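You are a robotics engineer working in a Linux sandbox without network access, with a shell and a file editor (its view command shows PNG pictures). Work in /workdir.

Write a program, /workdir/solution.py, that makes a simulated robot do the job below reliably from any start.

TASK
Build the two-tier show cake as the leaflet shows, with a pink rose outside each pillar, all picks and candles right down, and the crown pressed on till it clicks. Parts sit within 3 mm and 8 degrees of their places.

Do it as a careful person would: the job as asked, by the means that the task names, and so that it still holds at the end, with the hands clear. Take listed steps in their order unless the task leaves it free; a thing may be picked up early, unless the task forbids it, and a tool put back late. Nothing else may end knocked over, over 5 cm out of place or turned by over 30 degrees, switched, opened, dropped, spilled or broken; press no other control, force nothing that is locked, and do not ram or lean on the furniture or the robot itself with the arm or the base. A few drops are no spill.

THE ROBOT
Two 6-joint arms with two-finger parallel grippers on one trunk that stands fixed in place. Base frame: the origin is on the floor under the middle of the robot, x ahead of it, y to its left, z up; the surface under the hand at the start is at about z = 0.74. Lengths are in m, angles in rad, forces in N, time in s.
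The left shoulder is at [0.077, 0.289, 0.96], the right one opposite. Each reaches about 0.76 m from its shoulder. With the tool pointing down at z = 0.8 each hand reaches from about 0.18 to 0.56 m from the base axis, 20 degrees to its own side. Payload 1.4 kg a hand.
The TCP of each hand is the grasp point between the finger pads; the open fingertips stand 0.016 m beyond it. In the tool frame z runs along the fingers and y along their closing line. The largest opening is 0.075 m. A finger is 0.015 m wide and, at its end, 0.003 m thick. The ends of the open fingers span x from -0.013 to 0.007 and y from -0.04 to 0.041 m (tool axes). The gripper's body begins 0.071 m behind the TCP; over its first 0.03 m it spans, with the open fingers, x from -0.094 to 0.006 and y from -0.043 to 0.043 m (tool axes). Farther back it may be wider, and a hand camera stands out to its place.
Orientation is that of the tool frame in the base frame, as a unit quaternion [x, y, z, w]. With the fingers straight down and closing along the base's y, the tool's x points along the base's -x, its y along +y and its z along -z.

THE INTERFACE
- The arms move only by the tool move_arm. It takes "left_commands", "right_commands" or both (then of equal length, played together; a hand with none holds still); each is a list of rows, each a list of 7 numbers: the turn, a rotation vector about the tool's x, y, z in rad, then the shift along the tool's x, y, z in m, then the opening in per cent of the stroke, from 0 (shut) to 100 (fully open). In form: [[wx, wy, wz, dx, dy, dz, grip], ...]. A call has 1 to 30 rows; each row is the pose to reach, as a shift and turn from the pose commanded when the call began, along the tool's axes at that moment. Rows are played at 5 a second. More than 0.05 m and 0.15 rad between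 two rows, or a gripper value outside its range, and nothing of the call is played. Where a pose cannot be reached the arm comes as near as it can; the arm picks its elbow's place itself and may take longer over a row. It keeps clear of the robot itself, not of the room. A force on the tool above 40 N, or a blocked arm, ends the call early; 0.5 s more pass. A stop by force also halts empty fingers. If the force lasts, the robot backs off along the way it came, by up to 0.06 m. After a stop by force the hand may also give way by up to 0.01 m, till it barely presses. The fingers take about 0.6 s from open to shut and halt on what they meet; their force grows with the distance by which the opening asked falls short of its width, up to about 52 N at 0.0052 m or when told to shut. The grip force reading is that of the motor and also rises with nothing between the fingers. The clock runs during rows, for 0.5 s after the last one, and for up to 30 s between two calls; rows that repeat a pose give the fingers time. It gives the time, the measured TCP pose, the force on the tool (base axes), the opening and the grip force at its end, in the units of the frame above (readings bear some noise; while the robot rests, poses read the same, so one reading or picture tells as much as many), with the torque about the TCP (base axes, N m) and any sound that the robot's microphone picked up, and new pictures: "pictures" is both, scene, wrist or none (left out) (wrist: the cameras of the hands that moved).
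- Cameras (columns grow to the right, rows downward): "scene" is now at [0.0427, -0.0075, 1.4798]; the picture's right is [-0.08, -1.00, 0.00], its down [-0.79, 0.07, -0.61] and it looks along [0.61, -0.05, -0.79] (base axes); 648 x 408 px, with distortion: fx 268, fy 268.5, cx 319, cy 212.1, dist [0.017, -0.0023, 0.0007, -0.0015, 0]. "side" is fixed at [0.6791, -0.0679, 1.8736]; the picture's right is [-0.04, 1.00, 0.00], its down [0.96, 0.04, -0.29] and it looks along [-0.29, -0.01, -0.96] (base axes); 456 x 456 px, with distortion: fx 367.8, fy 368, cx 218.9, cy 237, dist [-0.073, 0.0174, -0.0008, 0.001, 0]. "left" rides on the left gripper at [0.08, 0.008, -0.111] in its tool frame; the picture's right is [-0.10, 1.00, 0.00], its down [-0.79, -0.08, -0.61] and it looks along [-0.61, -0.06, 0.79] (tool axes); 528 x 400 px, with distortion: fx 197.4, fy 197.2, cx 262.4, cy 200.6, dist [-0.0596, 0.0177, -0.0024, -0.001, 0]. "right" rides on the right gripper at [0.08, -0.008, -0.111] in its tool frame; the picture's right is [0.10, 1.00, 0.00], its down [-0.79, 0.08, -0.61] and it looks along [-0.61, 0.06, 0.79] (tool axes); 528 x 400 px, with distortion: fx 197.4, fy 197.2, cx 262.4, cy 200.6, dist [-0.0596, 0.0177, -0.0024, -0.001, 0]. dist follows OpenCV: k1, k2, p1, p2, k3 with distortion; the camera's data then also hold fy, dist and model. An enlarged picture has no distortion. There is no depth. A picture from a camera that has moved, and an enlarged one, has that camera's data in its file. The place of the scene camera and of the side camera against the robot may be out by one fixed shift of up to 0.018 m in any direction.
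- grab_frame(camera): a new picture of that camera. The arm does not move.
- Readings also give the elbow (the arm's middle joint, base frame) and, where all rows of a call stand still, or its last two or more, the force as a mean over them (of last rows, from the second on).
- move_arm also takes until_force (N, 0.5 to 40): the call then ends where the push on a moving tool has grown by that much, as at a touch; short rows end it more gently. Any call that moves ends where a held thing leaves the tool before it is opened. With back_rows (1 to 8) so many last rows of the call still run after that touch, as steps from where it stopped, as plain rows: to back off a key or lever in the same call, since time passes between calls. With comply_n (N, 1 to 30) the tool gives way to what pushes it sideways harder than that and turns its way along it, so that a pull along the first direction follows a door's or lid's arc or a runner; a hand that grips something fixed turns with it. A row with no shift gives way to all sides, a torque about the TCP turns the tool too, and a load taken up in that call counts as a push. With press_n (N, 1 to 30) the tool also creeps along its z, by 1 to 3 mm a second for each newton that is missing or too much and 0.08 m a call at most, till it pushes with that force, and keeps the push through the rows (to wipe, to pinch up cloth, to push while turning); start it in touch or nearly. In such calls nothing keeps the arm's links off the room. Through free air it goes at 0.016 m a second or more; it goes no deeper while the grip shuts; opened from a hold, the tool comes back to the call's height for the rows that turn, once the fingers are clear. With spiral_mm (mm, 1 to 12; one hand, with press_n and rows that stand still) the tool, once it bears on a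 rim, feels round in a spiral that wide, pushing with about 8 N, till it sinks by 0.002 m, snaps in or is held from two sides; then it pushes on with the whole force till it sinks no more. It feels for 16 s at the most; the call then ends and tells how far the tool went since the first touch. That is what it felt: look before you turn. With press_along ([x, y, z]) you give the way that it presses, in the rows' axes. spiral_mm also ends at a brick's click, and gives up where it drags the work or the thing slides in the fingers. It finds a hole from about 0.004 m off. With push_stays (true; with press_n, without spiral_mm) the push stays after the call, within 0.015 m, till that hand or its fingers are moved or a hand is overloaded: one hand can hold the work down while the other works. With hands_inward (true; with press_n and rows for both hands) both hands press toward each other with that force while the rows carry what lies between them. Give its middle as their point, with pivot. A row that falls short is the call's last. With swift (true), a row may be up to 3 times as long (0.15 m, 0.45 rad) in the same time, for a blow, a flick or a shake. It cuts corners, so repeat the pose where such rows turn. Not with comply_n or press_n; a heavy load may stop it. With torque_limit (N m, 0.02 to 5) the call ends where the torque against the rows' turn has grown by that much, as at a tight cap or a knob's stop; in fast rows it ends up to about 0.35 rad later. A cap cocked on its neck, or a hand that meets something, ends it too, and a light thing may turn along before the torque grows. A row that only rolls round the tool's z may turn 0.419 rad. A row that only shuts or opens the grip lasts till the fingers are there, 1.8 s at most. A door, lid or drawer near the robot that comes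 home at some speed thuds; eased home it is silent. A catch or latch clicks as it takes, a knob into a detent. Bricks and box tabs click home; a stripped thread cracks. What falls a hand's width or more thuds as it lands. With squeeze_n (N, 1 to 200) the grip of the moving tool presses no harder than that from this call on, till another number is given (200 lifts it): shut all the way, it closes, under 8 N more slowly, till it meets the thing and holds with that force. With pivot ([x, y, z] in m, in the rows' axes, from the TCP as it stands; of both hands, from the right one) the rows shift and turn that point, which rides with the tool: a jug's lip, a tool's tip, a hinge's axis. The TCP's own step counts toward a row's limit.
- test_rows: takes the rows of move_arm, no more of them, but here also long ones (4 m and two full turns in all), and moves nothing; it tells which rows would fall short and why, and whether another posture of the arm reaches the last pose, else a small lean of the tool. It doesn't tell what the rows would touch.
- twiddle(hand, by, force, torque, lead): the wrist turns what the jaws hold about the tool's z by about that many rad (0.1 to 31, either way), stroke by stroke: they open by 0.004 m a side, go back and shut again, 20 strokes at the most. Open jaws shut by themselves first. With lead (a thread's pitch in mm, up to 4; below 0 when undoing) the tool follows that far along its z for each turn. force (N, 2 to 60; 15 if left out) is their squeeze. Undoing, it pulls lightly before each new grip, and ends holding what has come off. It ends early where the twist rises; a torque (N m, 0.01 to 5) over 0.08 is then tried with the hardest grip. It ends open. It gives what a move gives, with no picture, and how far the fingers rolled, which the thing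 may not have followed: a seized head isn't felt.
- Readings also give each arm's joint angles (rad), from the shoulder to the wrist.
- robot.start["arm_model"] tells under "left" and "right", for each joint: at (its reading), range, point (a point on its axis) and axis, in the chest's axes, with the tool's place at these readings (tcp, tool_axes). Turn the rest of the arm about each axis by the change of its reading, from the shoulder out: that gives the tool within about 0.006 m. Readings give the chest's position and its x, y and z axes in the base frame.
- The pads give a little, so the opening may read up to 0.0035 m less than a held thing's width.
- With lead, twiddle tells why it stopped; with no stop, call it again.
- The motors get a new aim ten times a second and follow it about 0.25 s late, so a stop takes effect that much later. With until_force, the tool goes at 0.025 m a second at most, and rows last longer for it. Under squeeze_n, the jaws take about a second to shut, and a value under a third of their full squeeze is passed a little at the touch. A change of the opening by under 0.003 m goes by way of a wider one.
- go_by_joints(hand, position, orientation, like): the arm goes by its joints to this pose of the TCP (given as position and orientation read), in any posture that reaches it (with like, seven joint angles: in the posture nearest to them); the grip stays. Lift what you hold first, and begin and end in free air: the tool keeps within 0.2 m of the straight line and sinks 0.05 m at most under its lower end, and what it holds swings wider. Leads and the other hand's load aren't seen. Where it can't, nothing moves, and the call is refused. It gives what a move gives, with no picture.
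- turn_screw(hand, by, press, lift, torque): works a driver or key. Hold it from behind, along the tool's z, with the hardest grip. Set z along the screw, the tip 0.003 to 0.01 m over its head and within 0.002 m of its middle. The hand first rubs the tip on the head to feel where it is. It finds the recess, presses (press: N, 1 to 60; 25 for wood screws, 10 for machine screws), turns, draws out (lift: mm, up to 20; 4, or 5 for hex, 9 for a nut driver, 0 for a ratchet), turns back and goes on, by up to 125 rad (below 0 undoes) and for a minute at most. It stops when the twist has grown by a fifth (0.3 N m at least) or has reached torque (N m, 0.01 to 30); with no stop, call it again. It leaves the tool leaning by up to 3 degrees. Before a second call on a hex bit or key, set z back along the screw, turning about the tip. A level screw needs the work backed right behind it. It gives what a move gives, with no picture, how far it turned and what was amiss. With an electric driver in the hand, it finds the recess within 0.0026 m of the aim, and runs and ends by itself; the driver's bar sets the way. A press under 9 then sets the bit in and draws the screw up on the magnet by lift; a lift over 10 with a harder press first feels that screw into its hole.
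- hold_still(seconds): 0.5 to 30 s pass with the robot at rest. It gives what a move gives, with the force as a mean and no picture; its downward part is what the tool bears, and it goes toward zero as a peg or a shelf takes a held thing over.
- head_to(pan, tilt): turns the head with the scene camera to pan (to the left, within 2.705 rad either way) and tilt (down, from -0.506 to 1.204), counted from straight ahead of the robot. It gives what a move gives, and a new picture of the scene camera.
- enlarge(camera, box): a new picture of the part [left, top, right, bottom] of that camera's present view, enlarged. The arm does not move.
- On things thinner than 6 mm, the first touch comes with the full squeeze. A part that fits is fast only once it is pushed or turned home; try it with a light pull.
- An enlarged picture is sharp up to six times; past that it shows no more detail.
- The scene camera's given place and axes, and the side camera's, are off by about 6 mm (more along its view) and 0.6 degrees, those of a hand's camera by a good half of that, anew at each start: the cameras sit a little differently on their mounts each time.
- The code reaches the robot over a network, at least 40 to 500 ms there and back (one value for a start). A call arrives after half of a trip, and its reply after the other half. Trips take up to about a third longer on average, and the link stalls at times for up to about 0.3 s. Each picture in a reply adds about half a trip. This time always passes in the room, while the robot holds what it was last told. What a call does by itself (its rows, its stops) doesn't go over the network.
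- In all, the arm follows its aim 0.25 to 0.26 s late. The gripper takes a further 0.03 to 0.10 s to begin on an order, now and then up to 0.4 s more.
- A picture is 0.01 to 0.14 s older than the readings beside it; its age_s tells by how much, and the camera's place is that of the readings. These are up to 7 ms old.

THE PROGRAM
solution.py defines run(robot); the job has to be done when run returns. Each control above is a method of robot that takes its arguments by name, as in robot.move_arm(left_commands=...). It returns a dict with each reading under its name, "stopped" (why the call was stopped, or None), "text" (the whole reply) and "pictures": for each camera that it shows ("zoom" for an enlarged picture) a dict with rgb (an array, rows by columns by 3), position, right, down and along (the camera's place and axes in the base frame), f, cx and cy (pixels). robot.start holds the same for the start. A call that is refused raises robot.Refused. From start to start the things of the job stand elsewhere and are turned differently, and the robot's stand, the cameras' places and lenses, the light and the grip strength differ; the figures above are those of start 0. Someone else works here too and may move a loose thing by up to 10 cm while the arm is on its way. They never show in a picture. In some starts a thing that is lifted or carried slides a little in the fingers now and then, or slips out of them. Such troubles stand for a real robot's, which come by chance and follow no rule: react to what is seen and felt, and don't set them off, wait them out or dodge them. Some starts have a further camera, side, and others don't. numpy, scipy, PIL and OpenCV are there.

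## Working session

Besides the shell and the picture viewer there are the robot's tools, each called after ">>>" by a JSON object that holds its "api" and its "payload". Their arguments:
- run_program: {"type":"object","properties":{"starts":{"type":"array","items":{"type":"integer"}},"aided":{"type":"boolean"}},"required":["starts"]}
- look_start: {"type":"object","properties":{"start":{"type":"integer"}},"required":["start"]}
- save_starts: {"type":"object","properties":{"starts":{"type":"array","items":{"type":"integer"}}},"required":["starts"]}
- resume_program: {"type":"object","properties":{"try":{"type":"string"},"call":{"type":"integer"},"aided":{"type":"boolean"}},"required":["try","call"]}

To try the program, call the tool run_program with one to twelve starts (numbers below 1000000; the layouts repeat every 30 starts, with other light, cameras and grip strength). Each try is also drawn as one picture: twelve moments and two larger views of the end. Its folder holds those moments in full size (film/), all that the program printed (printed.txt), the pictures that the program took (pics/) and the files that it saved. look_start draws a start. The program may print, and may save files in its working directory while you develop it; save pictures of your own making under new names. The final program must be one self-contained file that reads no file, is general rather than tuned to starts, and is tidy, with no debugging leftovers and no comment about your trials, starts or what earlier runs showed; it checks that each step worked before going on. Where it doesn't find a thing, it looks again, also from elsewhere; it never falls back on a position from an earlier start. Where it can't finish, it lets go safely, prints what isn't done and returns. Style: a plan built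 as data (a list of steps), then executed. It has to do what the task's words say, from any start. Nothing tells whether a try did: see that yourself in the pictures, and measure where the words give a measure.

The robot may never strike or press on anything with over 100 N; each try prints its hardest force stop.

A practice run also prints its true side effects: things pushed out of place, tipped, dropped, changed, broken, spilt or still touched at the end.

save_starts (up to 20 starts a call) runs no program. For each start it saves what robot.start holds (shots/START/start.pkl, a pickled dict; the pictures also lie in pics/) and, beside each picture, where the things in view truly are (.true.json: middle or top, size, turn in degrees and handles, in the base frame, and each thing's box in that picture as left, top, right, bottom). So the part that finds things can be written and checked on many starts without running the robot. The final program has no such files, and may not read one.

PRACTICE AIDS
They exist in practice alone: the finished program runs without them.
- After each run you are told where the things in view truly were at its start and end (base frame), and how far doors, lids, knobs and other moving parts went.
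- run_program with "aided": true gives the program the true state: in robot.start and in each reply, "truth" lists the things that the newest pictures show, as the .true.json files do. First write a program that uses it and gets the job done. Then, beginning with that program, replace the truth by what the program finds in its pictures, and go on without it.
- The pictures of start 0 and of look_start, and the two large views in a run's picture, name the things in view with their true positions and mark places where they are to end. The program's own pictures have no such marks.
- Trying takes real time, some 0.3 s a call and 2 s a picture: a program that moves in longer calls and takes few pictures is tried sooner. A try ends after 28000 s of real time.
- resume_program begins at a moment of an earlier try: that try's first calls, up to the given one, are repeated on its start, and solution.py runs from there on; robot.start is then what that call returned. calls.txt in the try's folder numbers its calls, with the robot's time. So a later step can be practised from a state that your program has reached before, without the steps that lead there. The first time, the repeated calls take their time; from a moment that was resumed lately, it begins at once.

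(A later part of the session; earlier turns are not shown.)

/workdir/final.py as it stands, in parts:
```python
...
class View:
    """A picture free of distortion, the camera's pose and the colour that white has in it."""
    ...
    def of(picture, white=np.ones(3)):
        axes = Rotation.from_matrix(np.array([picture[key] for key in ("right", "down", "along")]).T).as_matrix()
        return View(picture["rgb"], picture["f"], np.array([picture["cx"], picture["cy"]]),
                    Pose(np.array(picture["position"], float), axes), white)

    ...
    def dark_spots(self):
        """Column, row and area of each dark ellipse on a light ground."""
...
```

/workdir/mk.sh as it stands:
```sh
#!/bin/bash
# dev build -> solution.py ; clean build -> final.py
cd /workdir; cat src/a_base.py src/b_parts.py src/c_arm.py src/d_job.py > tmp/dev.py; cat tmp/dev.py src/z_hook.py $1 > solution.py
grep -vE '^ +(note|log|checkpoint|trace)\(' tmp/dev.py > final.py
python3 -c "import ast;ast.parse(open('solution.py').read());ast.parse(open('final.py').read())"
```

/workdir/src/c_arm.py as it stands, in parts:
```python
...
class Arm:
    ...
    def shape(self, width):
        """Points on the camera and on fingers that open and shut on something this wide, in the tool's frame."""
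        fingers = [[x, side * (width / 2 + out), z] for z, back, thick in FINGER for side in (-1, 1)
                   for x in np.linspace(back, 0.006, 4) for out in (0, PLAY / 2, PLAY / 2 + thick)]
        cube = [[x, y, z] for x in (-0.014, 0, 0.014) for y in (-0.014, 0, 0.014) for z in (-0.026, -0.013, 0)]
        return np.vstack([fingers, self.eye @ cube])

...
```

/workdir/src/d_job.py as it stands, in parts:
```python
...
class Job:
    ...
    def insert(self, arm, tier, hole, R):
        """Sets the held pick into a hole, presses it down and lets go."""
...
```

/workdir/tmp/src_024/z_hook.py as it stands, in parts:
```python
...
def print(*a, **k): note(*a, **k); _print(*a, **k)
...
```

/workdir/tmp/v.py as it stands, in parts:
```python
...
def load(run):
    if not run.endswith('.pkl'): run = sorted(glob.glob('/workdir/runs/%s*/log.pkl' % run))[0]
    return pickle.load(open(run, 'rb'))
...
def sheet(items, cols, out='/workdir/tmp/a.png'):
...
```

>>> {"api": "run_program", "payload": {"starts": [72,73,74,75,76,77,78,79,80,81,82,83]}}

```text
start 72: the program ran to its end; ended at 1276 s after 719 calls; force stops 0; side effects: none; picture: runs/034_start72/film.png
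truly, at the start (base frame, m): lower cake tier middle [0.513, -0.002, 0.773], turned -78.0 degrees; pink sugar rose middle [0.373, 0.308, 0.774], turned -90.0 degrees; yellow sugar rose middle [0.373, 0.25, 0.774], turned -90.0 degrees; yellow sugar rose middle [0.373, 0.192, 0.774], turned -90.0 degrees; pink sugar rose middle [0.431, 0.308, 0.774], turned -90.0 degrees; yellow sugar rose middle [0.431, 0.25, 0.774], turned -90.0 degrees; yellow sugar rose middle [0.431, 0.192, 0.774], turned -90.0 degrees; pink sugar rose middle [0.489, 0.308, 0.774], turned -90.0 degrees; yellow sugar rose middle [0.489, 0.25, 0.774], turned -90.0 degrees; yellow sugar rose middle [0.489, 0.192, 0.774], turned -90.0 degrees; cake pillar middle [0.547, 0.308, 0.785], turned -90.0 degrees; cake pillar middle [0.547, 0.25, 0.785], turned -90.0 degrees; cake pillar middle [0.547, 0.192, 0.785], turned -90.0 degrees; upper cake tier middle [0.49, -0.314, 0.804], turned -90.0 degrees; blue cake candle middle [0.331, -0.248, 0.778], turned -90.0 degrees; blue cake candle middle [0.331, -0.292, 0.778], turned -90.0 degrees
truly, at the end (base frame, m): lower cake tier middle [0.513, -0.002, 0.773], turned -78.0 degrees; pink sugar rose middle [0.457, 0.062, 0.804], turned -124.0 degrees; yellow sugar rose middle [0.588, -0.042, 0.804], turned -94.0 degrees; yellow sugar rose middle [0.544, -0.081, 0.804], turned -140.0 degrees; pink sugar rose middle [0.486, -0.082, 0.804], turned -125.0 degrees; yellow sugar rose middle [0.429, 0.011, 0.804], turned -120.0 degrees; yellow sugar rose middle [0.511, 0.083, 0.804], turned -100.0 degrees; pink sugar rose middle [0.596, 0.015, 0.804], turned -89.0 degrees; yellow sugar rose middle [0.441, -0.046, 0.804], turned -105.0 degrees; yellow sugar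 rose middle [0.566, 0.065, 0.804], turned -82.0 degrees; cake pillar middle [0.485, 0.03, 0.815], turned -104.0 degrees; cake pillar middle [0.5, -0.041, 0.815], turned -101.0 degrees; cake pillar middle [0.555, 0.007, 0.815], turned -89.0 degrees; upper cake tier middle [0.514, -0.001, 0.9], turned -78.0 degrees; blue cake candle middle [0.544, 0.026, 0.91], turned -66.0 degrees; blue cake candle middle [0.484, -0.027, 0.91], turned -59.0 degrees
The cake is built.

start 73: the program ran to its end; ended at 973 s after 700 calls; force stops 0; side effects: none; picture: runs/034_start73/film.png
truly, at the start (base frame, m): lower cake tier middle [0.51, 0.012, 0.773], turned -86.0 degrees; pink sugar rose middle [0.363, 0.336, 0.774], turned -90.0 degrees; yellow sugar rose middle [0.363, 0.278, 0.774], turned -90.0 degrees; yellow sugar rose middle [0.363, 0.22, 0.774], turned -90.0 degrees; pink sugar rose middle [0.421, 0.337, 0.774], turned -90.0 degrees; yellow sugar rose middle [0.421, 0.279, 0.774], turned -90.0 degrees; yellow sugar rose middle [0.421, 0.221, 0.774], turned -90.0 degrees; pink sugar rose middle [0.479, 0.337, 0.774], turned -90.0 degrees; yellow sugar rose middle [0.479, 0.279, 0.774], turned -90.0 degrees; yellow sugar rose middle [0.479, 0.221, 0.774], turned -90.0 degrees; cake pillar middle [0.537, 0.337, 0.785], turned -90.0 degrees; cake pillar middle [0.537, 0.279, 0.785], turned -90.0 degrees; cake pillar middle [0.537, 0.221, 0.785], turned -90.0 degrees; upper cake tier middle [0.527, -0.351, 0.804], turned -106.0 degrees; blue cake candle middle [0.392, -0.244, 0.778], turned -106.0 degrees; blue cake candle middle [0.38, -0.286, 0.778], turned -106.0 degrees
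truly, at the end (base frame, m): lower cake tier middle [0.51, 0.012, 0.773], turned -86.0 degrees; pink sugar rose middle [0.463, 0.082, 0.804], turned -127.0 degrees; yellow sugar rose middle [0.579, -0.038, 0.804], turned -106.0 degrees; yellow sugar rose middle [0.531, -0.071, 0.804], turned -104.0 degrees; pink sugar rose middle [0.473, -0.065, 0.804], turned 166.0 degrees; yellow sugar rose middle [0.429, 0.035, 0.804], turned -122.0 degrees; yellow sugar rose middle [0.433, -0.024, 0.804], turned -118.0 degrees; pink sugar rose middle [0.595, 0.017, 0.804], turned -93.0 degrees; yellow sugar rose middle [0.519, 0.096, 0.804], turned -81.0 degrees; yellow sugar rose middle [0.572, 0.07, 0.804], turned -83.0 degrees; cake pillar middle [0.492, -0.026, 0.815], turned -102.0 degrees; cake pillar middle [0.487, 0.047, 0.815], turned -99.0 degrees; cake pillar middle [0.553, 0.015, 0.815], turned -91.0 degrees; upper cake tier middle [0.511, 0.012, 0.9], turned -86.0 degrees; blue cake candle middle [0.544, 0.034, 0.91], turned -95.0 degrees; blue cake candle middle [0.514, -0.028, 0.91], turned -77.0 degrees
The cake is built.

start 74: the program ran to its end; ended at 1132 s after 710 calls; force stops 0; side effects: none; picture: runs/034_start74/film.png
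truly, at the start (base frame, m): lower cake tier middle [0.488, -0.006, 0.773], turned -98.0 degrees; pink sugar rose middle [0.359, 0.309, 0.774], turned -86.0 degrees; yellow sugar rose middle [0.363, 0.251, 0.774], turned -86.0 degrees; yellow sugar rose middle [0.368, 0.193, 0.774], turned -86.0 degrees; pink sugar rose middle [0.417, 0.313, 0.774], turned -86.0 degrees; yellow sugar rose middle [0.421, 0.255, 0.774], turned -86.0 degrees; yellow sugar rose middle [0.425, 0.197, 0.774], turned -86.0 degrees; pink sugar rose middle [0.475, 0.317, 0.774], turned -86.0 degrees; yellow sugar rose middle [0.479, 0.259, 0.774], turned -86.0 degrees; yellow sugar rose middle [0.483, 0.201, 0.774], turned -86.0 degrees; cake pillar middle [0.533, 0.321, 0.785], turned -86.0 degrees; cake pillar middle [0.537, 0.264, 0.785], turned -86.0 degrees; cake pillar middle [0.541, 0.206, 0.785], turned -86.0 degrees; upper cake tier middle [0.49, -0.296, 0.804], turned -97.0 degrees; blue cake candle middle [0.34, -0.21, 0.778], turned -97.0 degrees; blue cake candle middle [0.335, -0.254, 0.778], turned -97.0 degrees
truly, at the end (base frame, m): lower cake tier middle [0.488, -0.006, 0.773], turned -98.0 degrees; pink sugar rose middle [0.456, 0.073, 0.804], turned -118.0 degrees; yellow sugar rose middle [0.413, 0.033, 0.804], turned -114.0 degrees; yellow sugar rose middle [0.405, -0.024, 0.804], turned -110.0 degrees; pink sugar rose middle [0.435, -0.073, 0.804], turned -143.0 degrees; yellow sugar rose middle [0.514, 0.075, 0.804], turned -85.0 degrees; yellow sugar rose middle [0.56, 0.04, 0.804], turned -88.0 degrees; pink sugar rose middle [0.573, -0.017, 0.804], turned -89.0 degrees; yellow sugar rose middle [0.492, -0.091, 0.804], turned -133.0 degrees; yellow sugar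 rose middle [0.546, -0.069, 0.804], turned -171.0 degrees; cake pillar middle [0.472, 0.034, 0.815], turned -103.0 degrees; cake pillar middle [0.462, -0.038, 0.815], turned -102.0 degrees; cake pillar middle [0.53, -0.011, 0.815], turned -99.0 degrees; upper cake tier middle [0.489, -0.004, 0.9], turned -98.0 degrees; blue cake candle middle [0.457, 0.02, 0.91], turned -75.0 degrees; blue cake candle middle [0.483, -0.043, 0.91], turned -75.0 degrees
The cake is built.

start 75: the program ran to its end; ended at 1014 s after 721 calls; force stops 0; side effects: none; picture: runs/034_start75/film.png
truly, at the start (base frame, m): lower cake tier middle [0.507, -0.03, 0.773], turned -91.0 degrees; pink sugar rose middle [0.344, 0.309, 0.774], turned -77.0 degrees; yellow sugar rose middle [0.357, 0.253, 0.774], turned -77.0 degrees; yellow sugar rose middle [0.37, 0.196, 0.774], turned -77.0 degrees; pink sugar rose middle [0.4, 0.322, 0.774], turned -77.0 degrees; yellow sugar rose middle [0.413, 0.266, 0.774], turned -77.0 degrees; yellow sugar rose middle [0.426, 0.209, 0.774], turned -77.0 degrees; pink sugar rose middle [0.457, 0.335, 0.774], turned -77.0 degrees; yellow sugar rose middle [0.47, 0.279, 0.774], turned -77.0 degrees; yellow sugar rose middle [0.483, 0.222, 0.774], turned -77.0 degrees; cake pillar middle [0.513, 0.348, 0.785], turned -77.0 degrees; cake pillar middle [0.526, 0.292, 0.785], turned -77.0 degrees; cake pillar middle [0.539, 0.235, 0.785], turned -77.0 degrees; upper cake tier middle [0.495, -0.29, 0.804], turned -92.0 degrees; blue cake candle middle [0.339, -0.217, 0.778], turned -92.0 degrees; blue cake candle middle [0.337, -0.261, 0.778], turned -92.0 degrees
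truly, at the end (base frame, m): lower cake tier middle [0.507, -0.03, 0.773], turned -91.0 degrees; pink sugar rose middle [0.465, 0.043, 0.804], turned -111.0 degrees; yellow sugar rose middle [0.571, -0.085, 0.804], turned -96.0 degrees; yellow sugar rose middle [0.521, -0.115, 0.804], turned -91.0 degrees; pink sugar rose middle [0.464, -0.104, 0.804], turned -96.0 degrees; yellow sugar rose middle [0.428, -0.001, 0.804], turned -112.0 degrees; yellow sugar rose middle [0.427, -0.059, 0.804], turned -108.0 degrees; pink sugar rose middle [0.592, -0.031, 0.804], turned -104.0 degrees; yellow sugar rose middle [0.523, 0.053, 0.804], turned -92.0 degrees; yellow sugar rose middle [0.573, 0.023, 0.804], turned -95.0 degrees; cake pillar middle [0.487, 0.006, 0.815], turned -108.0 degrees; cake pillar middle [0.486, -0.066, 0.815], turned -108.0 degrees; cake pillar middle [0.55, -0.031, 0.815], turned -97.0 degrees; upper cake tier middle [0.508, -0.03, 0.9], turned -90.0 degrees; blue cake candle middle [0.543, -0.01, 0.91], turned -82.0 degrees; blue cake candle middle [0.508, -0.069, 0.91], turned -73.0 degrees
The cake is built.

start 76: the program ran to its end; ended at 981 s after 701 calls; force stops 0; side effects: none; picture: runs/034_start76/film.png
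truly, at the start (base frame, m): lower cake tier middle [0.487, -0.007, 0.773], turned -97.0 degrees; pink sugar rose middle [0.352, 0.316, 0.774], turned -88.0 degrees; yellow sugar rose middle [0.354, 0.258, 0.774], turned -88.0 degrees; yellow sugar rose middle [0.356, 0.2, 0.774], turned -88.0 degrees; pink sugar rose middle [0.41, 0.318, 0.774], turned -88.0 degrees; yellow sugar rose middle [0.412, 0.26, 0.774], turned -88.0 degrees; yellow sugar rose middle [0.414, 0.202, 0.774], turned -88.0 degrees; pink sugar rose middle [0.468, 0.32, 0.774], turned -88.0 degrees; yellow sugar rose middle [0.47, 0.262, 0.774], turned -88.0 degrees; yellow sugar rose middle [0.472, 0.204, 0.774], turned -88.0 degrees; cake pillar middle [0.526, 0.322, 0.785], turned -88.0 degrees; cake pillar middle [0.528, 0.264, 0.785], turned -88.0 degrees; cake pillar middle [0.53, 0.206, 0.785], turned -88.0 degrees; upper cake tier middle [0.514, -0.331, 0.804], turned -100.0 degrees; blue cake candle middle [0.369, -0.238, 0.778], turned -100.0 degrees; blue cake candle middle [0.361, -0.281, 0.778], turned -100.0 degrees
truly, at the end (base frame, m): lower cake tier middle [0.487, -0.007, 0.773], turned -97.0 degrees; pink sugar rose middle [0.453, 0.071, 0.804], turned -122.0 degrees; yellow sugar rose middle [0.411, 0.031, 0.804], turned -117.0 degrees; yellow sugar rose middle [0.404, -0.027, 0.804], turned -113.0 degrees; pink sugar rose middle [0.436, -0.075, 0.804], turned -147.0 degrees; yellow sugar rose middle [0.511, 0.074, 0.804], turned -88.0 degrees; yellow sugar rose middle [0.558, 0.039, 0.804], turned -91.0 degrees; pink sugar rose middle [0.571, -0.017, 0.804], turned -93.0 degrees; yellow sugar rose middle [0.492, -0.092, 0.804], turned -96.0 degrees; yellow sugar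 rose middle [0.545, -0.069, 0.804], turned -162.0 degrees; cake pillar middle [0.47, 0.032, 0.815], turned -105.0 degrees; cake pillar middle [0.462, -0.04, 0.815], turned -103.0 degrees; cake pillar middle [0.529, -0.012, 0.815], turned -90.0 degrees; upper cake tier middle [0.487, -0.006, 0.9], turned -97.0 degrees; blue cake candle middle [0.456, 0.019, 0.91], turned -73.0 degrees; blue cake candle middle [0.483, -0.045, 0.91], turned -73.0 degrees
The cake is built.

start 77: the program ran to its end; ended at 1041 s after 751 calls; force stops 0; side effects: none; picture: runs/034_start77/film.png
truly, at the start (base frame, m): lower cake tier middle [0.524, -0.028, 0.773], turned -89.0 degrees; pink sugar rose middle [0.365, 0.322, 0.774], turned -93.0 degrees; yellow sugar rose middle [0.362, 0.264, 0.774], turned -93.0 degrees; yellow sugar rose middle [0.359, 0.206, 0.774], turned -93.0 degrees; pink sugar rose middle [0.423, 0.319, 0.774], turned -93.0 degrees; yellow sugar rose middle [0.42, 0.261, 0.774], turned -93.0 degrees; yellow sugar rose middle [0.417, 0.203, 0.774], turned -93.0 degrees; pink sugar rose middle [0.481, 0.316, 0.774], turned -93.0 degrees; yellow sugar rose middle [0.478, 0.258, 0.774], turned -93.0 degrees; yellow sugar rose middle [0.475, 0.2, 0.774], turned -93.0 degrees; cake pillar middle [0.539, 0.313, 0.785], turned -93.0 degrees; cake pillar middle [0.536, 0.255, 0.785], turned -93.0 degrees; cake pillar middle [0.533, 0.197, 0.785], turned -93.0 degrees; upper cake tier middle [0.512, -0.294, 0.804], turned -69.0 degrees; blue cake candle middle [0.34, -0.288, 0.778], turned -69.0 degrees; blue cake candle middle [0.355, -0.33, 0.778], turned -69.0 degrees
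truly, at the end (base frame, m): lower cake tier middle [0.525, -0.028, 0.773], turned -89.0 degrees; pink sugar rose middle [0.482, 0.044, 0.804], turned -128.0 degrees; yellow sugar rose middle [0.445, -0.001, 0.804], turned -124.0 degrees; yellow sugar rose middle [0.591, -0.081, 0.804], turned -110.0 degrees; pink sugar rose middle [0.484, -0.103, 0.804], turned -89.0 degrees; yellow sugar rose middle [0.446, -0.059, 0.804], turned -99.0 degrees; yellow sugar rose middle [0.542, -0.111, 0.804], turned -125.0 degrees; pink sugar rose middle [0.61, -0.027, 0.804], turned -85.0 degrees; yellow sugar rose middle [0.539, 0.056, 0.804], turned -84.0 degrees; yellow sugar rose middle [0.589, 0.027, 0.804], turned -105.0 degrees; cake pillar middle [0.505, -0.065, 0.815], turned -104.0 degrees; cake pillar middle [0.504, 0.008, 0.815], turned -102.0 degrees; cake pillar middle [0.568, -0.028, 0.815], turned -94.0 degrees; upper cake tier middle [0.526, -0.028, 0.9], turned -89.0 degrees; blue cake candle middle [0.561, -0.008, 0.91], turned -55.0 degrees; blue cake candle middle [0.492, -0.048, 0.91], turned -33.0 degrees
The cake is built.

start 78: the program ran to its end; ended at 1175 s after 773 calls; force stops 0; side effects: none; picture: runs/034_start78/film.png
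truly, at the start (base frame, m): lower cake tier middle [0.484, -0.009, 0.773], turned -85.0 degrees; pink sugar rose middle [0.373, 0.308, 0.774], turned -90.0 degrees; yellow sugar rose middle [0.373, 0.25, 0.774], turned -90.0 degrees; yellow sugar rose middle [0.373, 0.192, 0.774], turned -90.0 degrees; pink sugar rose middle [0.431, 0.308, 0.774], turned -90.0 degrees; yellow sugar rose middle [0.431, 0.25, 0.774], turned -90.0 degrees; yellow sugar rose middle [0.431, 0.192, 0.774], turned -90.0 degrees; pink sugar rose middle [0.489, 0.308, 0.774], turned -90.0 degrees; yellow sugar rose middle [0.489, 0.25, 0.774], turned -90.0 degrees; yellow sugar rose middle [0.489, 0.192, 0.774], turned -90.0 degrees; cake pillar middle [0.547, 0.308, 0.785], turned -90.0 degrees; cake pillar middle [0.547, 0.25, 0.785], turned -90.0 degrees; cake pillar middle [0.547, 0.192, 0.785], turned -90.0 degrees; upper cake tier middle [0.504, -0.314, 0.804], turned -94.0 degrees; blue cake candle middle [0.349, -0.238, 0.778], turned -94.0 degrees; blue cake candle middle [0.346, -0.281, 0.778], turned -94.0 degrees
truly, at the end (base frame, m): lower cake tier middle [0.484, -0.009, 0.773], turned -85.0 degrees; pink sugar rose middle [0.436, 0.06, 0.804], turned -124.0 degrees; yellow sugar rose middle [0.402, 0.013, 0.804], turned -120.0 degrees; yellow sugar rose middle [0.492, 0.075, 0.804], turned -99.0 degrees; pink sugar rose middle [0.448, -0.086, 0.804], turned -134.0 degrees; yellow sugar rose middle [0.407, -0.045, 0.804], turned -106.0 degrees; yellow sugar rose middle [0.545, 0.05, 0.804], turned -93.0 degrees; pink sugar rose middle [0.569, -0.003, 0.804], turned -91.0 degrees; yellow sugar rose middle [0.506, -0.092, 0.804], turned -134.0 degrees; yellow sugar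 rose middle [0.554, -0.058, 0.804], turned -153.0 degrees; cake pillar middle [0.461, 0.025, 0.815], turned -103.0 degrees; cake pillar middle [0.467, -0.047, 0.815], turned -105.0 degrees; cake pillar middle [0.527, -0.006, 0.815], turned -92.0 degrees; upper cake tier middle [0.485, -0.008, 0.9], turned -85.0 degrees; blue cake candle middle [0.518, 0.014, 0.91], turned -82.0 degrees; blue cake candle middle [0.45, 0.009, 0.91], turned -59.0 degrees
Trouble: the yellow rose cannot be lined up with its place
The cake is built.

start 79: the program ran to its end; ended at 992 s after 689 calls; force stops 0; side effects: none; picture: runs/034_start79/film.png
truly, at the start (base frame, m): lower cake tier middle [0.523, -0.005, 0.773], turned -93.0 degrees; pink sugar rose middle [0.365, 0.312, 0.774], turned -88.0 degrees; yellow sugar rose middle [0.368, 0.254, 0.774], turned -88.0 degrees; yellow sugar rose middle [0.37, 0.196, 0.774], turned -88.0 degrees; pink sugar rose middle [0.423, 0.314, 0.774], turned -88.0 degrees; yellow sugar rose middle [0.426, 0.256, 0.774], turned -88.0 degrees; yellow sugar rose middle [0.428, 0.198, 0.774], turned -88.0 degrees; pink sugar rose middle [0.481, 0.317, 0.774], turned -88.0 degrees; yellow sugar rose middle [0.484, 0.259, 0.774], turned -88.0 degrees; yellow sugar rose middle [0.486, 0.201, 0.774], turned -88.0 degrees; cake pillar middle [0.539, 0.319, 0.785], turned -88.0 degrees; cake pillar middle [0.542, 0.261, 0.785], turned -88.0 degrees; cake pillar middle [0.544, 0.203, 0.785], turned -88.0 degrees; upper cake tier middle [0.484, -0.313, 0.804], turned -106.0 degrees; blue cake candle middle [0.349, -0.205, 0.778], turned -106.0 degrees; blue cake candle middle [0.337, -0.248, 0.778], turned -106.0 degrees
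truly, at the end (base frame, m): lower cake tier middle [0.523, -0.005, 0.773], turned -93.0 degrees; pink sugar rose middle [0.485, 0.07, 0.804], turned -117.0 degrees; yellow sugar rose middle [0.446, 0.028, 0.804], turned -114.0 degrees; yellow sugar rose middle [0.586, -0.064, 0.804], turned -111.0 degrees; pink sugar rose middle [0.476, -0.076, 0.804], turned -82.0 degrees; yellow sugar rose middle [0.442, -0.03, 0.804], turned -101.0 degrees; yellow sugar rose middle [0.534, -0.09, 0.804], turned -116.0 degrees; pink sugar rose middle [0.608, -0.01, 0.804], turned -99.0 degrees; yellow sugar rose middle [0.543, 0.077, 0.804], turned -86.0 degrees; yellow sugar rose middle [0.592, 0.045, 0.804], turned -100.0 degrees; cake pillar middle [0.505, 0.032, 0.815], turned -102.0 degrees; cake pillar middle [0.501, -0.04, 0.815], turned -102.0 degrees; cake pillar middle [0.566, -0.008, 0.815], turned -88.0 degrees; upper cake tier middle [0.525, -0.005, 0.9], turned -93.0 degrees; blue cake candle middle [0.56, 0.013, 0.91], turned -95.0 degrees; blue cake candle middle [0.523, -0.044, 0.91], turned -87.0 degrees
The cake is built.

start 80: the program ran to its end; ended at 1098 s after 740 calls; force stops 0; side effects: none; picture: runs/034_start80/film.png
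truly, at the start (base frame, m): lower cake tier middle [0.516, -0.009, 0.773], turned -82.0 degrees; pink sugar rose middle [0.36, 0.314, 0.774], turned -91.0 degrees; yellow sugar rose middle [0.359, 0.256, 0.774], turned -91.0 degrees; yellow sugar rose middle [0.357, 0.198, 0.774], turned -91.0 degrees; pink sugar rose middle [0.418, 0.312, 0.774], turned -91.0 degrees; yellow sugar rose middle [0.417, 0.255, 0.774], turned -91.0 degrees; yellow sugar rose middle [0.415, 0.197, 0.774], turned -91.0 degrees; pink sugar rose middle [0.476, 0.311, 0.774], turned -91.0 degrees; yellow sugar rose middle [0.475, 0.253, 0.774], turned -91.0 degrees; yellow sugar rose middle [0.473, 0.195, 0.774], turned -91.0 degrees; cake pillar middle [0.534, 0.31, 0.785], turned -91.0 degrees; cake pillar middle [0.533, 0.252, 0.785], turned -91.0 degrees; cake pillar middle [0.531, 0.194, 0.785], turned -91.0 degrees; upper cake tier middle [0.524, -0.303, 0.804], turned -92.0 degrees; blue cake candle middle [0.367, -0.233, 0.778], turned -92.0 degrees; blue cake candle middle [0.366, -0.277, 0.778], turned -92.0 degrees
truly, at the end (base frame, m): lower cake tier middle [0.516, -0.009, 0.773], turned -82.0 degrees; pink sugar rose middle [0.465, 0.057, 0.804], turned -125.0 degrees; yellow sugar rose middle [0.434, 0.008, 0.804], turned -120.0 degrees; yellow sugar rose middle [0.588, -0.055, 0.804], turned -106.0 degrees; pink sugar rose middle [0.484, -0.088, 0.804], turned -55.0 degrees; yellow sugar rose middle [0.52, 0.075, 0.804], turned -80.0 degrees; yellow sugar rose middle [0.543, -0.09, 0.804], turned -113.0 degrees; pink sugar rose middle [0.6, 0.002, 0.804], turned -92.0 degrees; yellow sugar rose middle [0.442, -0.049, 0.804], turned -97.0 degrees; yellow sugar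 rose middle [0.574, 0.053, 0.804], turned -103.0 degrees; cake pillar middle [0.491, 0.024, 0.815], turned -96.0 degrees; cake pillar middle [0.501, -0.048, 0.815], turned -96.0 degrees; cake pillar middle [0.559, -0.004, 0.815], turned -91.0 degrees; upper cake tier middle [0.518, -0.009, 0.9], turned -82.0 degrees; blue cake candle middle [0.55, 0.016, 0.91], turned -80.0 degrees; blue cake candle middle [0.481, 0.007, 0.91], turned -60.0 degrees
The cake is built.

start 81: the program ran to its end; ended at 1044 s after 695 calls; force stops 0; side effects: none; picture: runs/034_start81/film.png
truly, at the start (base frame, m): lower cake tier middle [0.468, 0.005, 0.773], turned -94.0 degrees; pink sugar rose middle [0.369, 0.34, 0.774], turned -88.0 degrees; yellow sugar rose middle [0.371, 0.282, 0.774], turned -88.0 degrees; yellow sugar rose middle [0.372, 0.224, 0.774], turned -88.0 degrees; pink sugar rose middle [0.427, 0.342, 0.774], turned -88.0 degrees; yellow sugar rose middle [0.429, 0.284, 0.774], turned -88.0 degrees; yellow sugar rose middle [0.43, 0.226, 0.774], turned -88.0 degrees; pink sugar rose middle [0.485, 0.344, 0.774], turned -88.0 degrees; yellow sugar rose middle [0.487, 0.286, 0.774], turned -88.0 degrees; yellow sugar rose middle [0.488, 0.228, 0.774], turned -88.0 degrees; cake pillar middle [0.543, 0.345, 0.785], turned -88.0 degrees; cake pillar middle [0.545, 0.287, 0.785], turned -88.0 degrees; cake pillar middle [0.546, 0.229, 0.785], turned -88.0 degrees; upper cake tier middle [0.541, -0.338, 0.804], turned -110.0 degrees; blue cake candle middle [0.413, -0.223, 0.778], turned -110.0 degrees; blue cake candle middle [0.398, -0.264, 0.778], turned -110.0 degrees
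truly, at the end (base frame, m): lower cake tier middle [0.469, 0.005, 0.773], turned -94.0 degrees; pink sugar rose middle [0.432, 0.081, 0.804], turned -127.0 degrees; yellow sugar rose middle [0.391, 0.039, 0.804], turned -123.0 degrees; yellow sugar rose middle [0.387, -0.018, 0.804], turned -119.0 degrees; pink sugar rose middle [0.421, -0.066, 0.804], turned 150.0 degrees; yellow sugar rose middle [0.49, 0.087, 0.804], turned -82.0 degrees; yellow sugar rose middle [0.538, 0.055, 0.804], turned -86.0 degrees; pink sugar rose middle [0.554, -0.001, 0.804], turned -96.0 degrees; yellow sugar rose middle [0.477, -0.08, 0.804], turned -138.0 degrees; yellow sugar rose middle [0.53, -0.055, 0.804], turned -166.0 degrees; cake pillar middle [0.446, -0.03, 0.815], turned -114.0 degrees; cake pillar middle [0.451, 0.043, 0.815], turned -101.0 degrees; cake pillar middle [0.511, 0.002, 0.815], turned -93.0 degrees; upper cake tier middle [0.47, 0.005, 0.9], turned -94.0 degrees; blue cake candle middle [0.437, 0.028, 0.91], turned -77.0 degrees; blue cake candle middle [0.467, -0.034, 0.91], turned -83.0 degrees
The cake is built.

start 82: the program ran to its end; ended at 1039 s after 717 calls; force stops 0; side effects: none; picture: runs/034_start82/film.png
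truly, at the start (base frame, m): lower cake tier middle [0.473, -0.003, 0.773], turned -102.0 degrees; pink sugar rose middle [0.361, 0.347, 0.774], turned -90.0 degrees; yellow sugar rose middle [0.361, 0.289, 0.774], turned -90.0 degrees; yellow sugar rose middle [0.361, 0.231, 0.774], turned -90.0 degrees; pink sugar rose middle [0.419, 0.348, 0.774], turned -90.0 degrees; yellow sugar rose middle [0.419, 0.29, 0.774], turned -90.0 degrees; yellow sugar rose middle [0.419, 0.232, 0.774], turned -90.0 degrees; pink sugar rose middle [0.477, 0.348, 0.774], turned -90.0 degrees; yellow sugar rose middle [0.477, 0.29, 0.774], turned -90.0 degrees; yellow sugar rose middle [0.477, 0.232, 0.774], turned -90.0 degrees; cake pillar middle [0.535, 0.348, 0.785], turned -90.0 degrees; cake pillar middle [0.535, 0.29, 0.785], turned -90.0 degrees; cake pillar middle [0.535, 0.232, 0.785], turned -90.0 degrees; upper cake tier middle [0.492, -0.305, 0.804], turned -102.0 degrees; blue cake candle middle [0.35, -0.208, 0.778], turned -102.0 degrees; blue cake candle middle [0.341, -0.251, 0.778], turned -102.0 degrees
truly, at the end (base frame, m): lower cake tier middle [0.473, -0.003, 0.773], turned -103.0 degrees; pink sugar rose middle [0.448, 0.078, 0.804], turned -128.0 degrees; yellow sugar rose middle [0.402, 0.042, 0.804], turned -125.0 degrees; yellow sugar rose middle [0.389, -0.015, 0.804], turned -120.0 degrees; pink sugar rose middle [0.416, -0.066, 0.804], turned -134.0 degrees; yellow sugar rose middle [0.506, 0.075, 0.804], turned -95.0 degrees; yellow sugar rose middle [0.549, 0.036, 0.804], turned -88.0 degrees; pink sugar rose middle [0.556, -0.022, 0.804], turned -99.0 degrees; yellow sugar rose middle [0.47, -0.088, 0.804], turned -103.0 degrees; yellow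 sugar rose middle [0.525, -0.071, 0.804], turned -170.0 degrees; cake pillar middle [0.445, -0.034, 0.815], turned -111.0 degrees; cake pillar middle [0.46, 0.037, 0.815], turned -102.0 degrees; cake pillar middle [0.514, -0.012, 0.815], turned -97.0 degrees; upper cake tier middle [0.474, -0.002, 0.9], turned -102.0 degrees; blue cake candle middle [0.445, 0.025, 0.91], turned -77.0 degrees; blue cake candle middle [0.466, -0.041, 0.91], turned -79.0 degrees
The cake is built.

start 83: the program ran to its end; ended at 1122 s after 709 calls; force stops 0; side effects: none; picture: runs/034_start83/film.png
truly, at the start (base frame, m): lower cake tier middle [0.523, 0.002, 0.773], turned -87.0 degrees; pink sugar rose middle [0.369, 0.336, 0.774], turned -93.0 degrees; yellow sugar rose middle [0.366, 0.278, 0.774], turned -93.0 degrees; yellow sugar rose middle [0.363, 0.22, 0.774], turned -93.0 degrees; pink sugar rose middle [0.427, 0.333, 0.774], turned -93.0 degrees; yellow sugar rose middle [0.424, 0.275, 0.774], turned -93.0 degrees; yellow sugar rose middle [0.421, 0.217, 0.774], turned -93.0 degrees; pink sugar rose middle [0.485, 0.33, 0.774], turned -93.0 degrees; yellow sugar rose middle [0.482, 0.272, 0.774], turned -93.0 degrees; yellow sugar rose middle [0.479, 0.214, 0.774], turned -93.0 degrees; cake pillar middle [0.543, 0.327, 0.785], turned -93.0 degrees; cake pillar middle [0.54, 0.269, 0.785], turned -93.0 degrees; cake pillar middle [0.537, 0.211, 0.785], turned -93.0 degrees; upper cake tier middle [0.541, -0.314, 0.804], turned -105.0 degrees; blue cake candle middle [0.405, -0.209, 0.778], turned -105.0 degrees; blue cake candle middle [0.393, -0.252, 0.778], turned -105.0 degrees
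truly, at the end (base frame, m): lower cake tier middle [0.523, 0.002, 0.773], turned -87.0 degrees; pink sugar rose middle [0.477, 0.073, 0.804], turned -129.0 degrees; yellow sugar rose middle [0.592, -0.049, 0.804], turned -112.0 degrees; yellow sugar rose middle [0.543, -0.081, 0.804], turned -106.0 degrees; pink sugar rose middle [0.485, -0.073, 0.804], turned -92.0 degrees; yellow sugar rose middle [0.443, 0.027, 0.804], turned -124.0 degrees; yellow sugar rose middle [0.445, -0.031, 0.804], turned -120.0 degrees; pink sugar rose middle [0.609, 0.007, 0.804], turned -83.0 degrees; yellow sugar rose middle [0.534, 0.087, 0.804], turned -83.0 degrees; yellow sugar rose middle [0.586, 0.06, 0.804], turned -85.0 degrees; cake pillar middle [0.505, -0.035, 0.815], turned -163.0 degrees; cake pillar middle [0.501, 0.038, 0.815], turned -102.0 degrees; cake pillar middle [0.566, 0.005, 0.815], turned -94.0 degrees; upper cake tier middle [0.525, 0.003, 0.9], turned -87.0 degrees; blue cake candle middle [0.558, 0.025, 0.91], turned -97.0 degrees; blue cake candle middle [0.489, 0.022, 0.91], turned -76.0 degrees
The cake is built.
```

```bash
cd /workdir; ls runs/034_start78; ls runs/034_start78/pics | wc -l; grep -n "head_to" runs/034_start78/calls.txt | cut -c1-120; sed -n 400,404p runs/034_start78/calls.txt | cut -c1-200; ls runs/034_start78/pics | sed -n 200,206p
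```

```text
calls.txt
film
film.png
pics
printed.txt
solution.py
582
3:3 8.4 s head_to
5:5 10.2 s head_to
42:42 64.8 s head_to
79:79 118.9 s head_to
81:81 121.1 s head_to
368:368 529.8 s head_to
370:370 532.0 s head_to
390:390 563.6 s head_to
561:561 818.7 s head_to
400 578.2 s enlarge
401 581.2 s move_arm
402 583.5 s move_arm
403 583.8 s test_rows
404 587.2 s move_arm
280_zoom.png
282_zoom.json
282_zoom.png
287_zoom.json
287_zoom.png
289_zoom.json
289_zoom.png
```

```bash
cd /workdir; sed -n 325,368p runs/034_start78/calls.txt | tr '\n' ';'; python3 - <<'E'
import sys; sys.path.insert(0,'tmp')
from v import *
import glob,os
items=[]
for p in sorted(glob.glob('runs/034_start78/pics/*_zoom.png')):
    n=int(os.path.basename(p)[:3])
    if 330<=n<368:
        a=np.array(Image.open(p).convert('RGB')); k=250/max(a.shape[:2]); a=cv2.resize(a,None,fx=k,fy=k,interpolation=cv2.INTER_AREA)[::-1,::-1].copy()
        items.append((str(n),a))
sheet(items,6)
E
```

```text
325 469.3 s move_arm;326 469.5 s enlarge;327 471.3 s move_arm;328 471.5 s enlarge;329 473.2 s move_arm;330 473.4 s enlarge;331 475.4 s move_arm;332 477.3 s move_arm;333 479.9 s move_arm;334 481.2 s move_arm;335 481.4 s enlarge;336 483.1 s move_arm;337 483.2 s enlarge;338 485.1 s move_arm;339 485.3 s enlarge;340 486.7 s move_arm;341 486.9 s enlarge;342 488.9 s move_arm;343 490.8 s move_arm;344 493.5 s move_arm;345 494.9 s move_arm;346 495.1 s enlarge;347 497.1 s move_arm;348 497.3 s enlarge;349 499.1 s move_arm;350 499.3 s enlarge;351 501.5 s move_arm;352 503.4 s move_arm;353 506.5 s move_arm;354 508.1 s move_arm;355 508.3 s enlarge;356 509.9 s move_arm;357 510.1 s enlarge;358 512.4 s move_arm;359 513.7 s move_arm;360 515.6 s move_arm;361 518.3 s move_arm;362 519.6 s move_arm;363 519.9 s enlarge;364 521.9 s move_arm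;365 522.1 s enlarge;366 524.1 s move_arm;367 528.6 s move_arm;368 529.8 s head_to;
```

View /workdir/tmp/a.png

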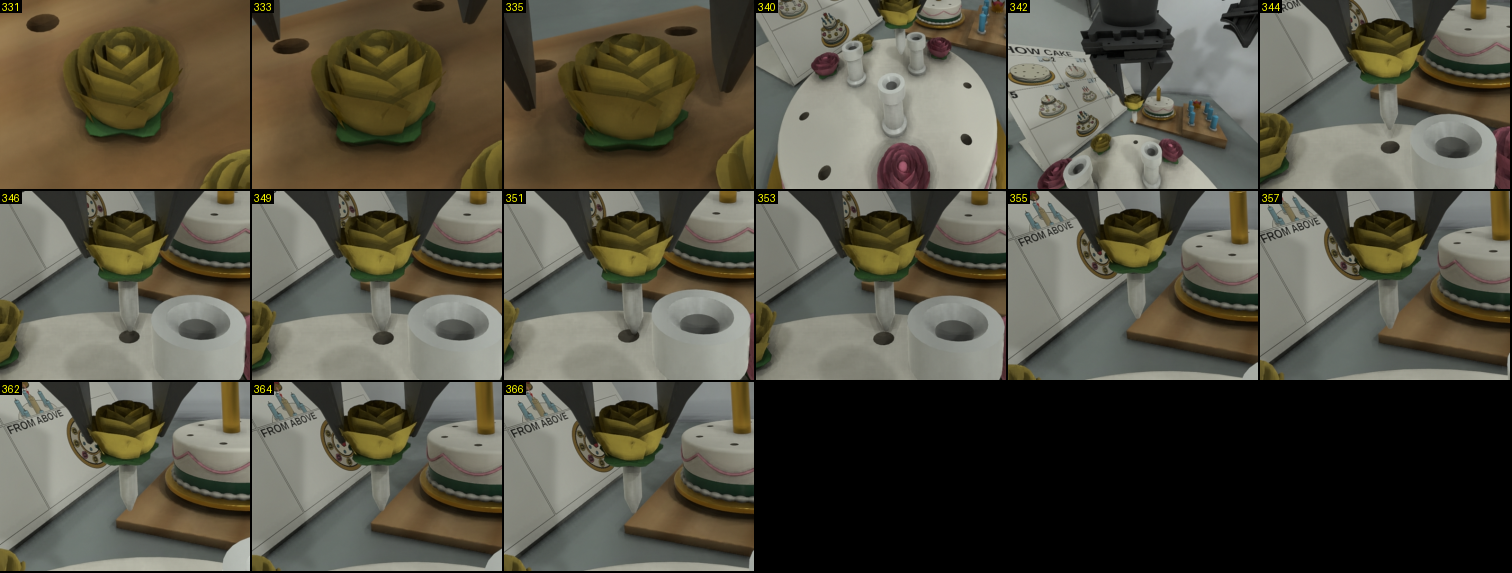

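```bash
cd /workdir; python3 - <<'E'
import sys; sys.path.insert(0,'tmp')
from v import *
import glob,os,json
items=[]
for p in sorted(glob.glob('runs/034_start78/pics/*_zoom.png')):
    n=int(os.path.basename(p)[:3])
    if 340<=n<412:
        j=json.load(open(p[:-3]+'json'))
        if n==340: print(j.keys())
        print(n,np.array(j['position']),np.array(j['along']).round(3),j.get('time'))
        a=np.array(Image.open(p).convert('RGB')); k=250/max(a.shape[:2]); a=cv2.resize(a,None,fx=k,fy=k,interpolation=cv2.INTER_AREA)[::-1,::-1].copy()
        if n>=366: items.append((str(n),a))
sheet(items,6)
E
```

```text
dict_keys(['position', 'right', 'down', 'along', 'f', 'cx', 'cy', 'age_s'])
340 [0.3984 0.1243 0.9655] [ 0.419 -0.877 -0.233] None
342 [0.448  0.0185 0.9403] [ 0.412 -0.882 -0.228] None
344 [0.4487 0.0177 0.9093] [ 0.412 -0.883 -0.226] None
346 [0.4489 0.0172 0.9041] [ 0.41  -0.881 -0.235] None
349 [0.4513 0.0168 0.9028] [ 0.408 -0.883 -0.231] None
351 [0.45   0.0168 0.9009] [ 0.401 -0.886 -0.232] None
353 [0.4505 0.0165 0.9033] [ 0.404 -0.885 -0.231] None
355 [ 0.4718 -0.0044  0.8944] [ 0.394 -0.915 -0.085] None
357 [ 0.4726 -0.0059  0.8865] [ 0.394 -0.915 -0.084] None
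362 [ 0.4699 -0.0061  0.8918] [ 0.394 -0.915 -0.084] None
364 [ 0.471  -0.0067  0.8919] [ 0.397 -0.914 -0.081] None
366 [ 0.4729 -0.0079  0.8882] [ 0.398 -0.915 -0.074] None
368 [ 0.4718 -0.0069  0.8856] [ 0.398 -0.914 -0.084] None
374 [ 0.4688 -0.0037  0.8918] [ 0.399 -0.912 -0.092] None
376 [ 0.4707 -0.0053  0.892 ] [ 0.401 -0.913 -0.077] None
378 [ 0.4708 -0.0056  0.8869] [ 0.4   -0.913 -0.078] None
380 [ 0.4707 -0.0054  0.8857] [ 0.4   -0.912 -0.088] None
385 [ 0.4702 -0.0071  0.8956] [ 0.406 -0.91  -0.086] None
387 [ 0.4723 -0.0091  0.8931] [ 0.404 -0.912 -0.073] None
389 [ 0.4718 -0.0089  0.8868] [ 0.401 -0.913 -0.08 ] None
395 [ 0.4672 -0.0025  0.8899] [ 0.406 -0.909 -0.094] None
397 [ 0.4693 -0.0043  0.8876] [ 0.402 -0.912 -0.079] None
403 [ 0.4711 -0.0067  0.8956] [ 0.405 -0.911 -0.076] None
405 [ 0.4714 -0.0079  0.889 ] [ 0.4   -0.913 -0.074] None
410 [ 0.0365 -0.0001  1.4727] [ 0.54  -0.001 -0.842] None
```

View /workdir/tmp/a.png

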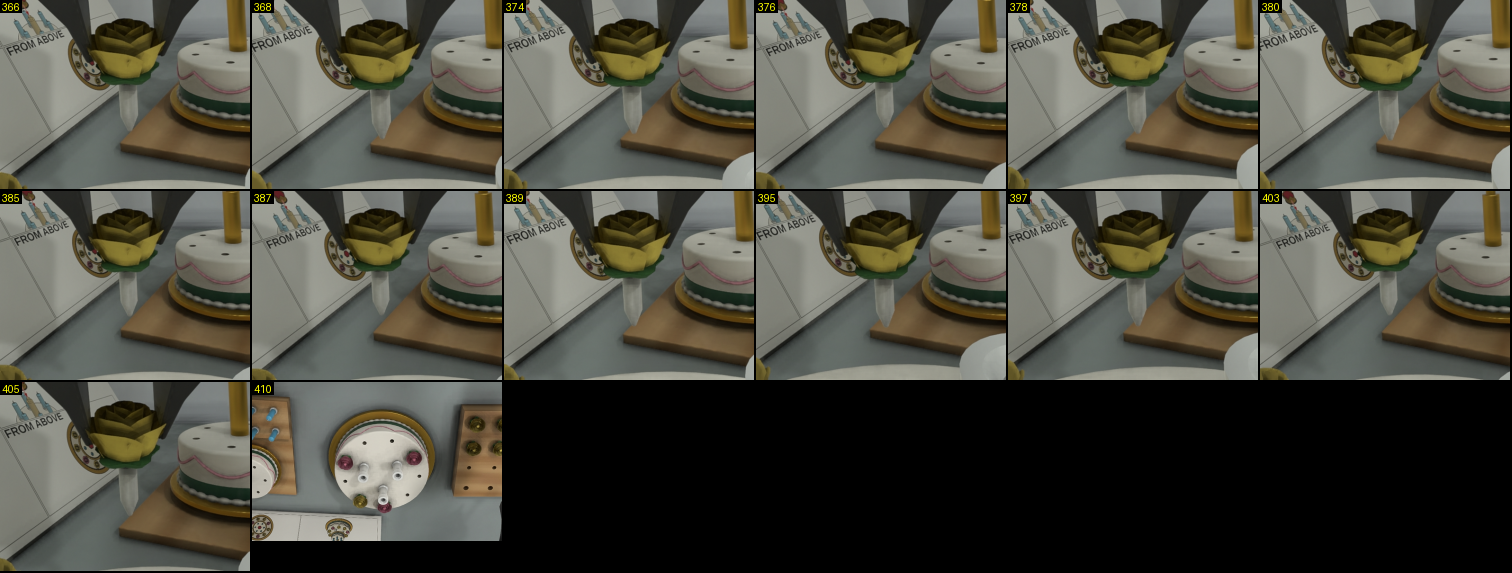

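```bash
cd /workdir; python3 - <<'E'
import sys; sys.path.insert(0,'tmp')
from v import *
import json
items=[]
for n in (349,351,353):
    p='runs/034_start78/pics/%03d_zoom.png'%n; j=json.load(open(p[:-3]+'json')); j['rgb']=np.array(Image.open(p).convert('RGB'))
    v=F.View.of(j); s=v.dark_spots(); print(n,v.rgb.shape,v.f,s.round(1))
    a=v.rgb.copy()
    for x,y,ar in s: cv2.circle(a,(int(x),int(y)),int(np.sqrt(ar/np.pi))+4,(255,0,0),2)
    k=520/max(a.shape[:2]); items.append((str(n),cv2.resize(a,None,fx=k,fy=k,interpolation=cv2.INTER_AREA)[::-1,::-1].copy()))
sheet(items,3)
E
./mk.sh
```

```text
349 (399, 528, 3) 755.9 [[ 72.9 348.8  64. ]
 [332.1 355.9  29. ]
 [335.1 373.   28. ]]
351 (399, 528, 3) 770.6 [[ 79.1 351.2  64. ]]
353 (399, 528, 3) 755.9 [[291.7 191.6 579. ]
 [ 78.6 347.1  65. ]
 [340.  372.7  26. ]]
```

View /workdir/tmp/a.png

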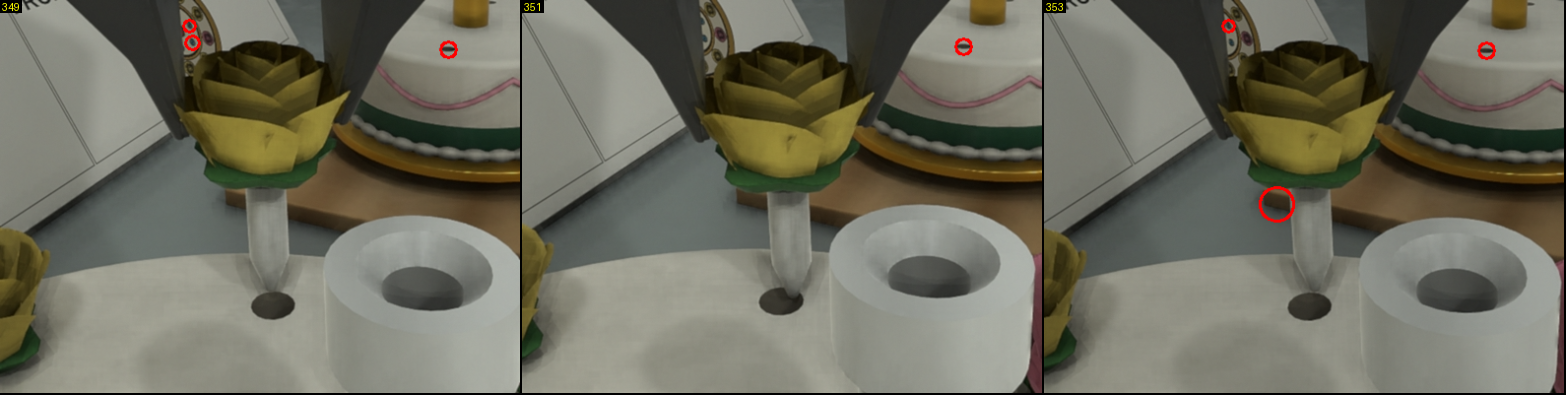

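>>> {"api": "run_program", "payload": {"starts": [78]}}

```text
start 78: the program ran to its end; ended at 1041 s after 670 calls; force stops 0; side effects: none; picture: runs/035_start78/film.png
truly, at the start (base frame, m): lower cake tier middle [0.484, -0.009, 0.773], turned -85.0 degrees; pink sugar rose middle [0.373, 0.308, 0.774], turned -90.0 degrees; yellow sugar rose middle [0.373, 0.25, 0.774], turned -90.0 degrees; yellow sugar rose middle [0.373, 0.192, 0.774], turned -90.0 degrees; pink sugar rose middle [0.431, 0.308, 0.774], turned -90.0 degrees; yellow sugar rose middle [0.431, 0.25, 0.774], turned -90.0 degrees; yellow sugar rose middle [0.431, 0.192, 0.774], turned -90.0 degrees; pink sugar rose middle [0.489, 0.308, 0.774], turned -90.0 degrees; yellow sugar rose middle [0.489, 0.25, 0.774], turned -90.0 degrees; yellow sugar rose middle [0.489, 0.192, 0.774], turned -90.0 degrees; cake pillar middle [0.547, 0.308, 0.785], turned -90.0 degrees; cake pillar middle [0.547, 0.25, 0.785], turned -90.0 degrees; cake pillar middle [0.547, 0.192, 0.785], turned -90.0 degrees; upper cake tier middle [0.504, -0.314, 0.804], turned -94.0 degrees; blue cake candle middle [0.349, -0.238, 0.778], turned -94.0 degrees; blue cake candle middle [0.346, -0.281, 0.778], turned -94.0 degrees
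truly, at the end (base frame, m): lower cake tier middle [0.484, -0.009, 0.773], turned -85.0 degrees; pink sugar rose middle [0.436, 0.06, 0.804], turned -123.0 degrees; yellow sugar rose middle [0.402, 0.013, 0.804], turned -120.0 degrees; yellow sugar rose middle [0.492, 0.075, 0.804], turned -99.0 degrees; pink sugar rose middle [0.448, -0.087, 0.804], turned -96.0 degrees; yellow sugar rose middle [0.407, -0.045, 0.804], turned -107.0 degrees; yellow sugar rose middle [0.545, 0.051, 0.804], turned -82.0 degrees; pink sugar rose middle [0.569, -0.003, 0.804], turned -96.0 degrees; yellow sugar rose middle [0.506, -0.092, 0.804], turned -144.0 degrees; yellow sugar rose middle [0.554, -0.058, 0.804], turned -152.0 degrees; cake pillar middle [0.461, 0.025, 0.815], turned -107.0 degrees; cake pillar middle [0.467, -0.047, 0.815], turned -103.0 degrees; cake pillar middle [0.527, -0.006, 0.815], turned -91.0 degrees; upper cake tier middle [0.486, -0.009, 0.9], turned -85.0 degrees; blue cake candle middle [0.519, 0.013, 0.91], turned -83.0 degrees; blue cake candle middle [0.45, 0.008, 0.91], turned -59.0 degrees
The cake is built.
cpu 102 calls 670 t 1040.9
```

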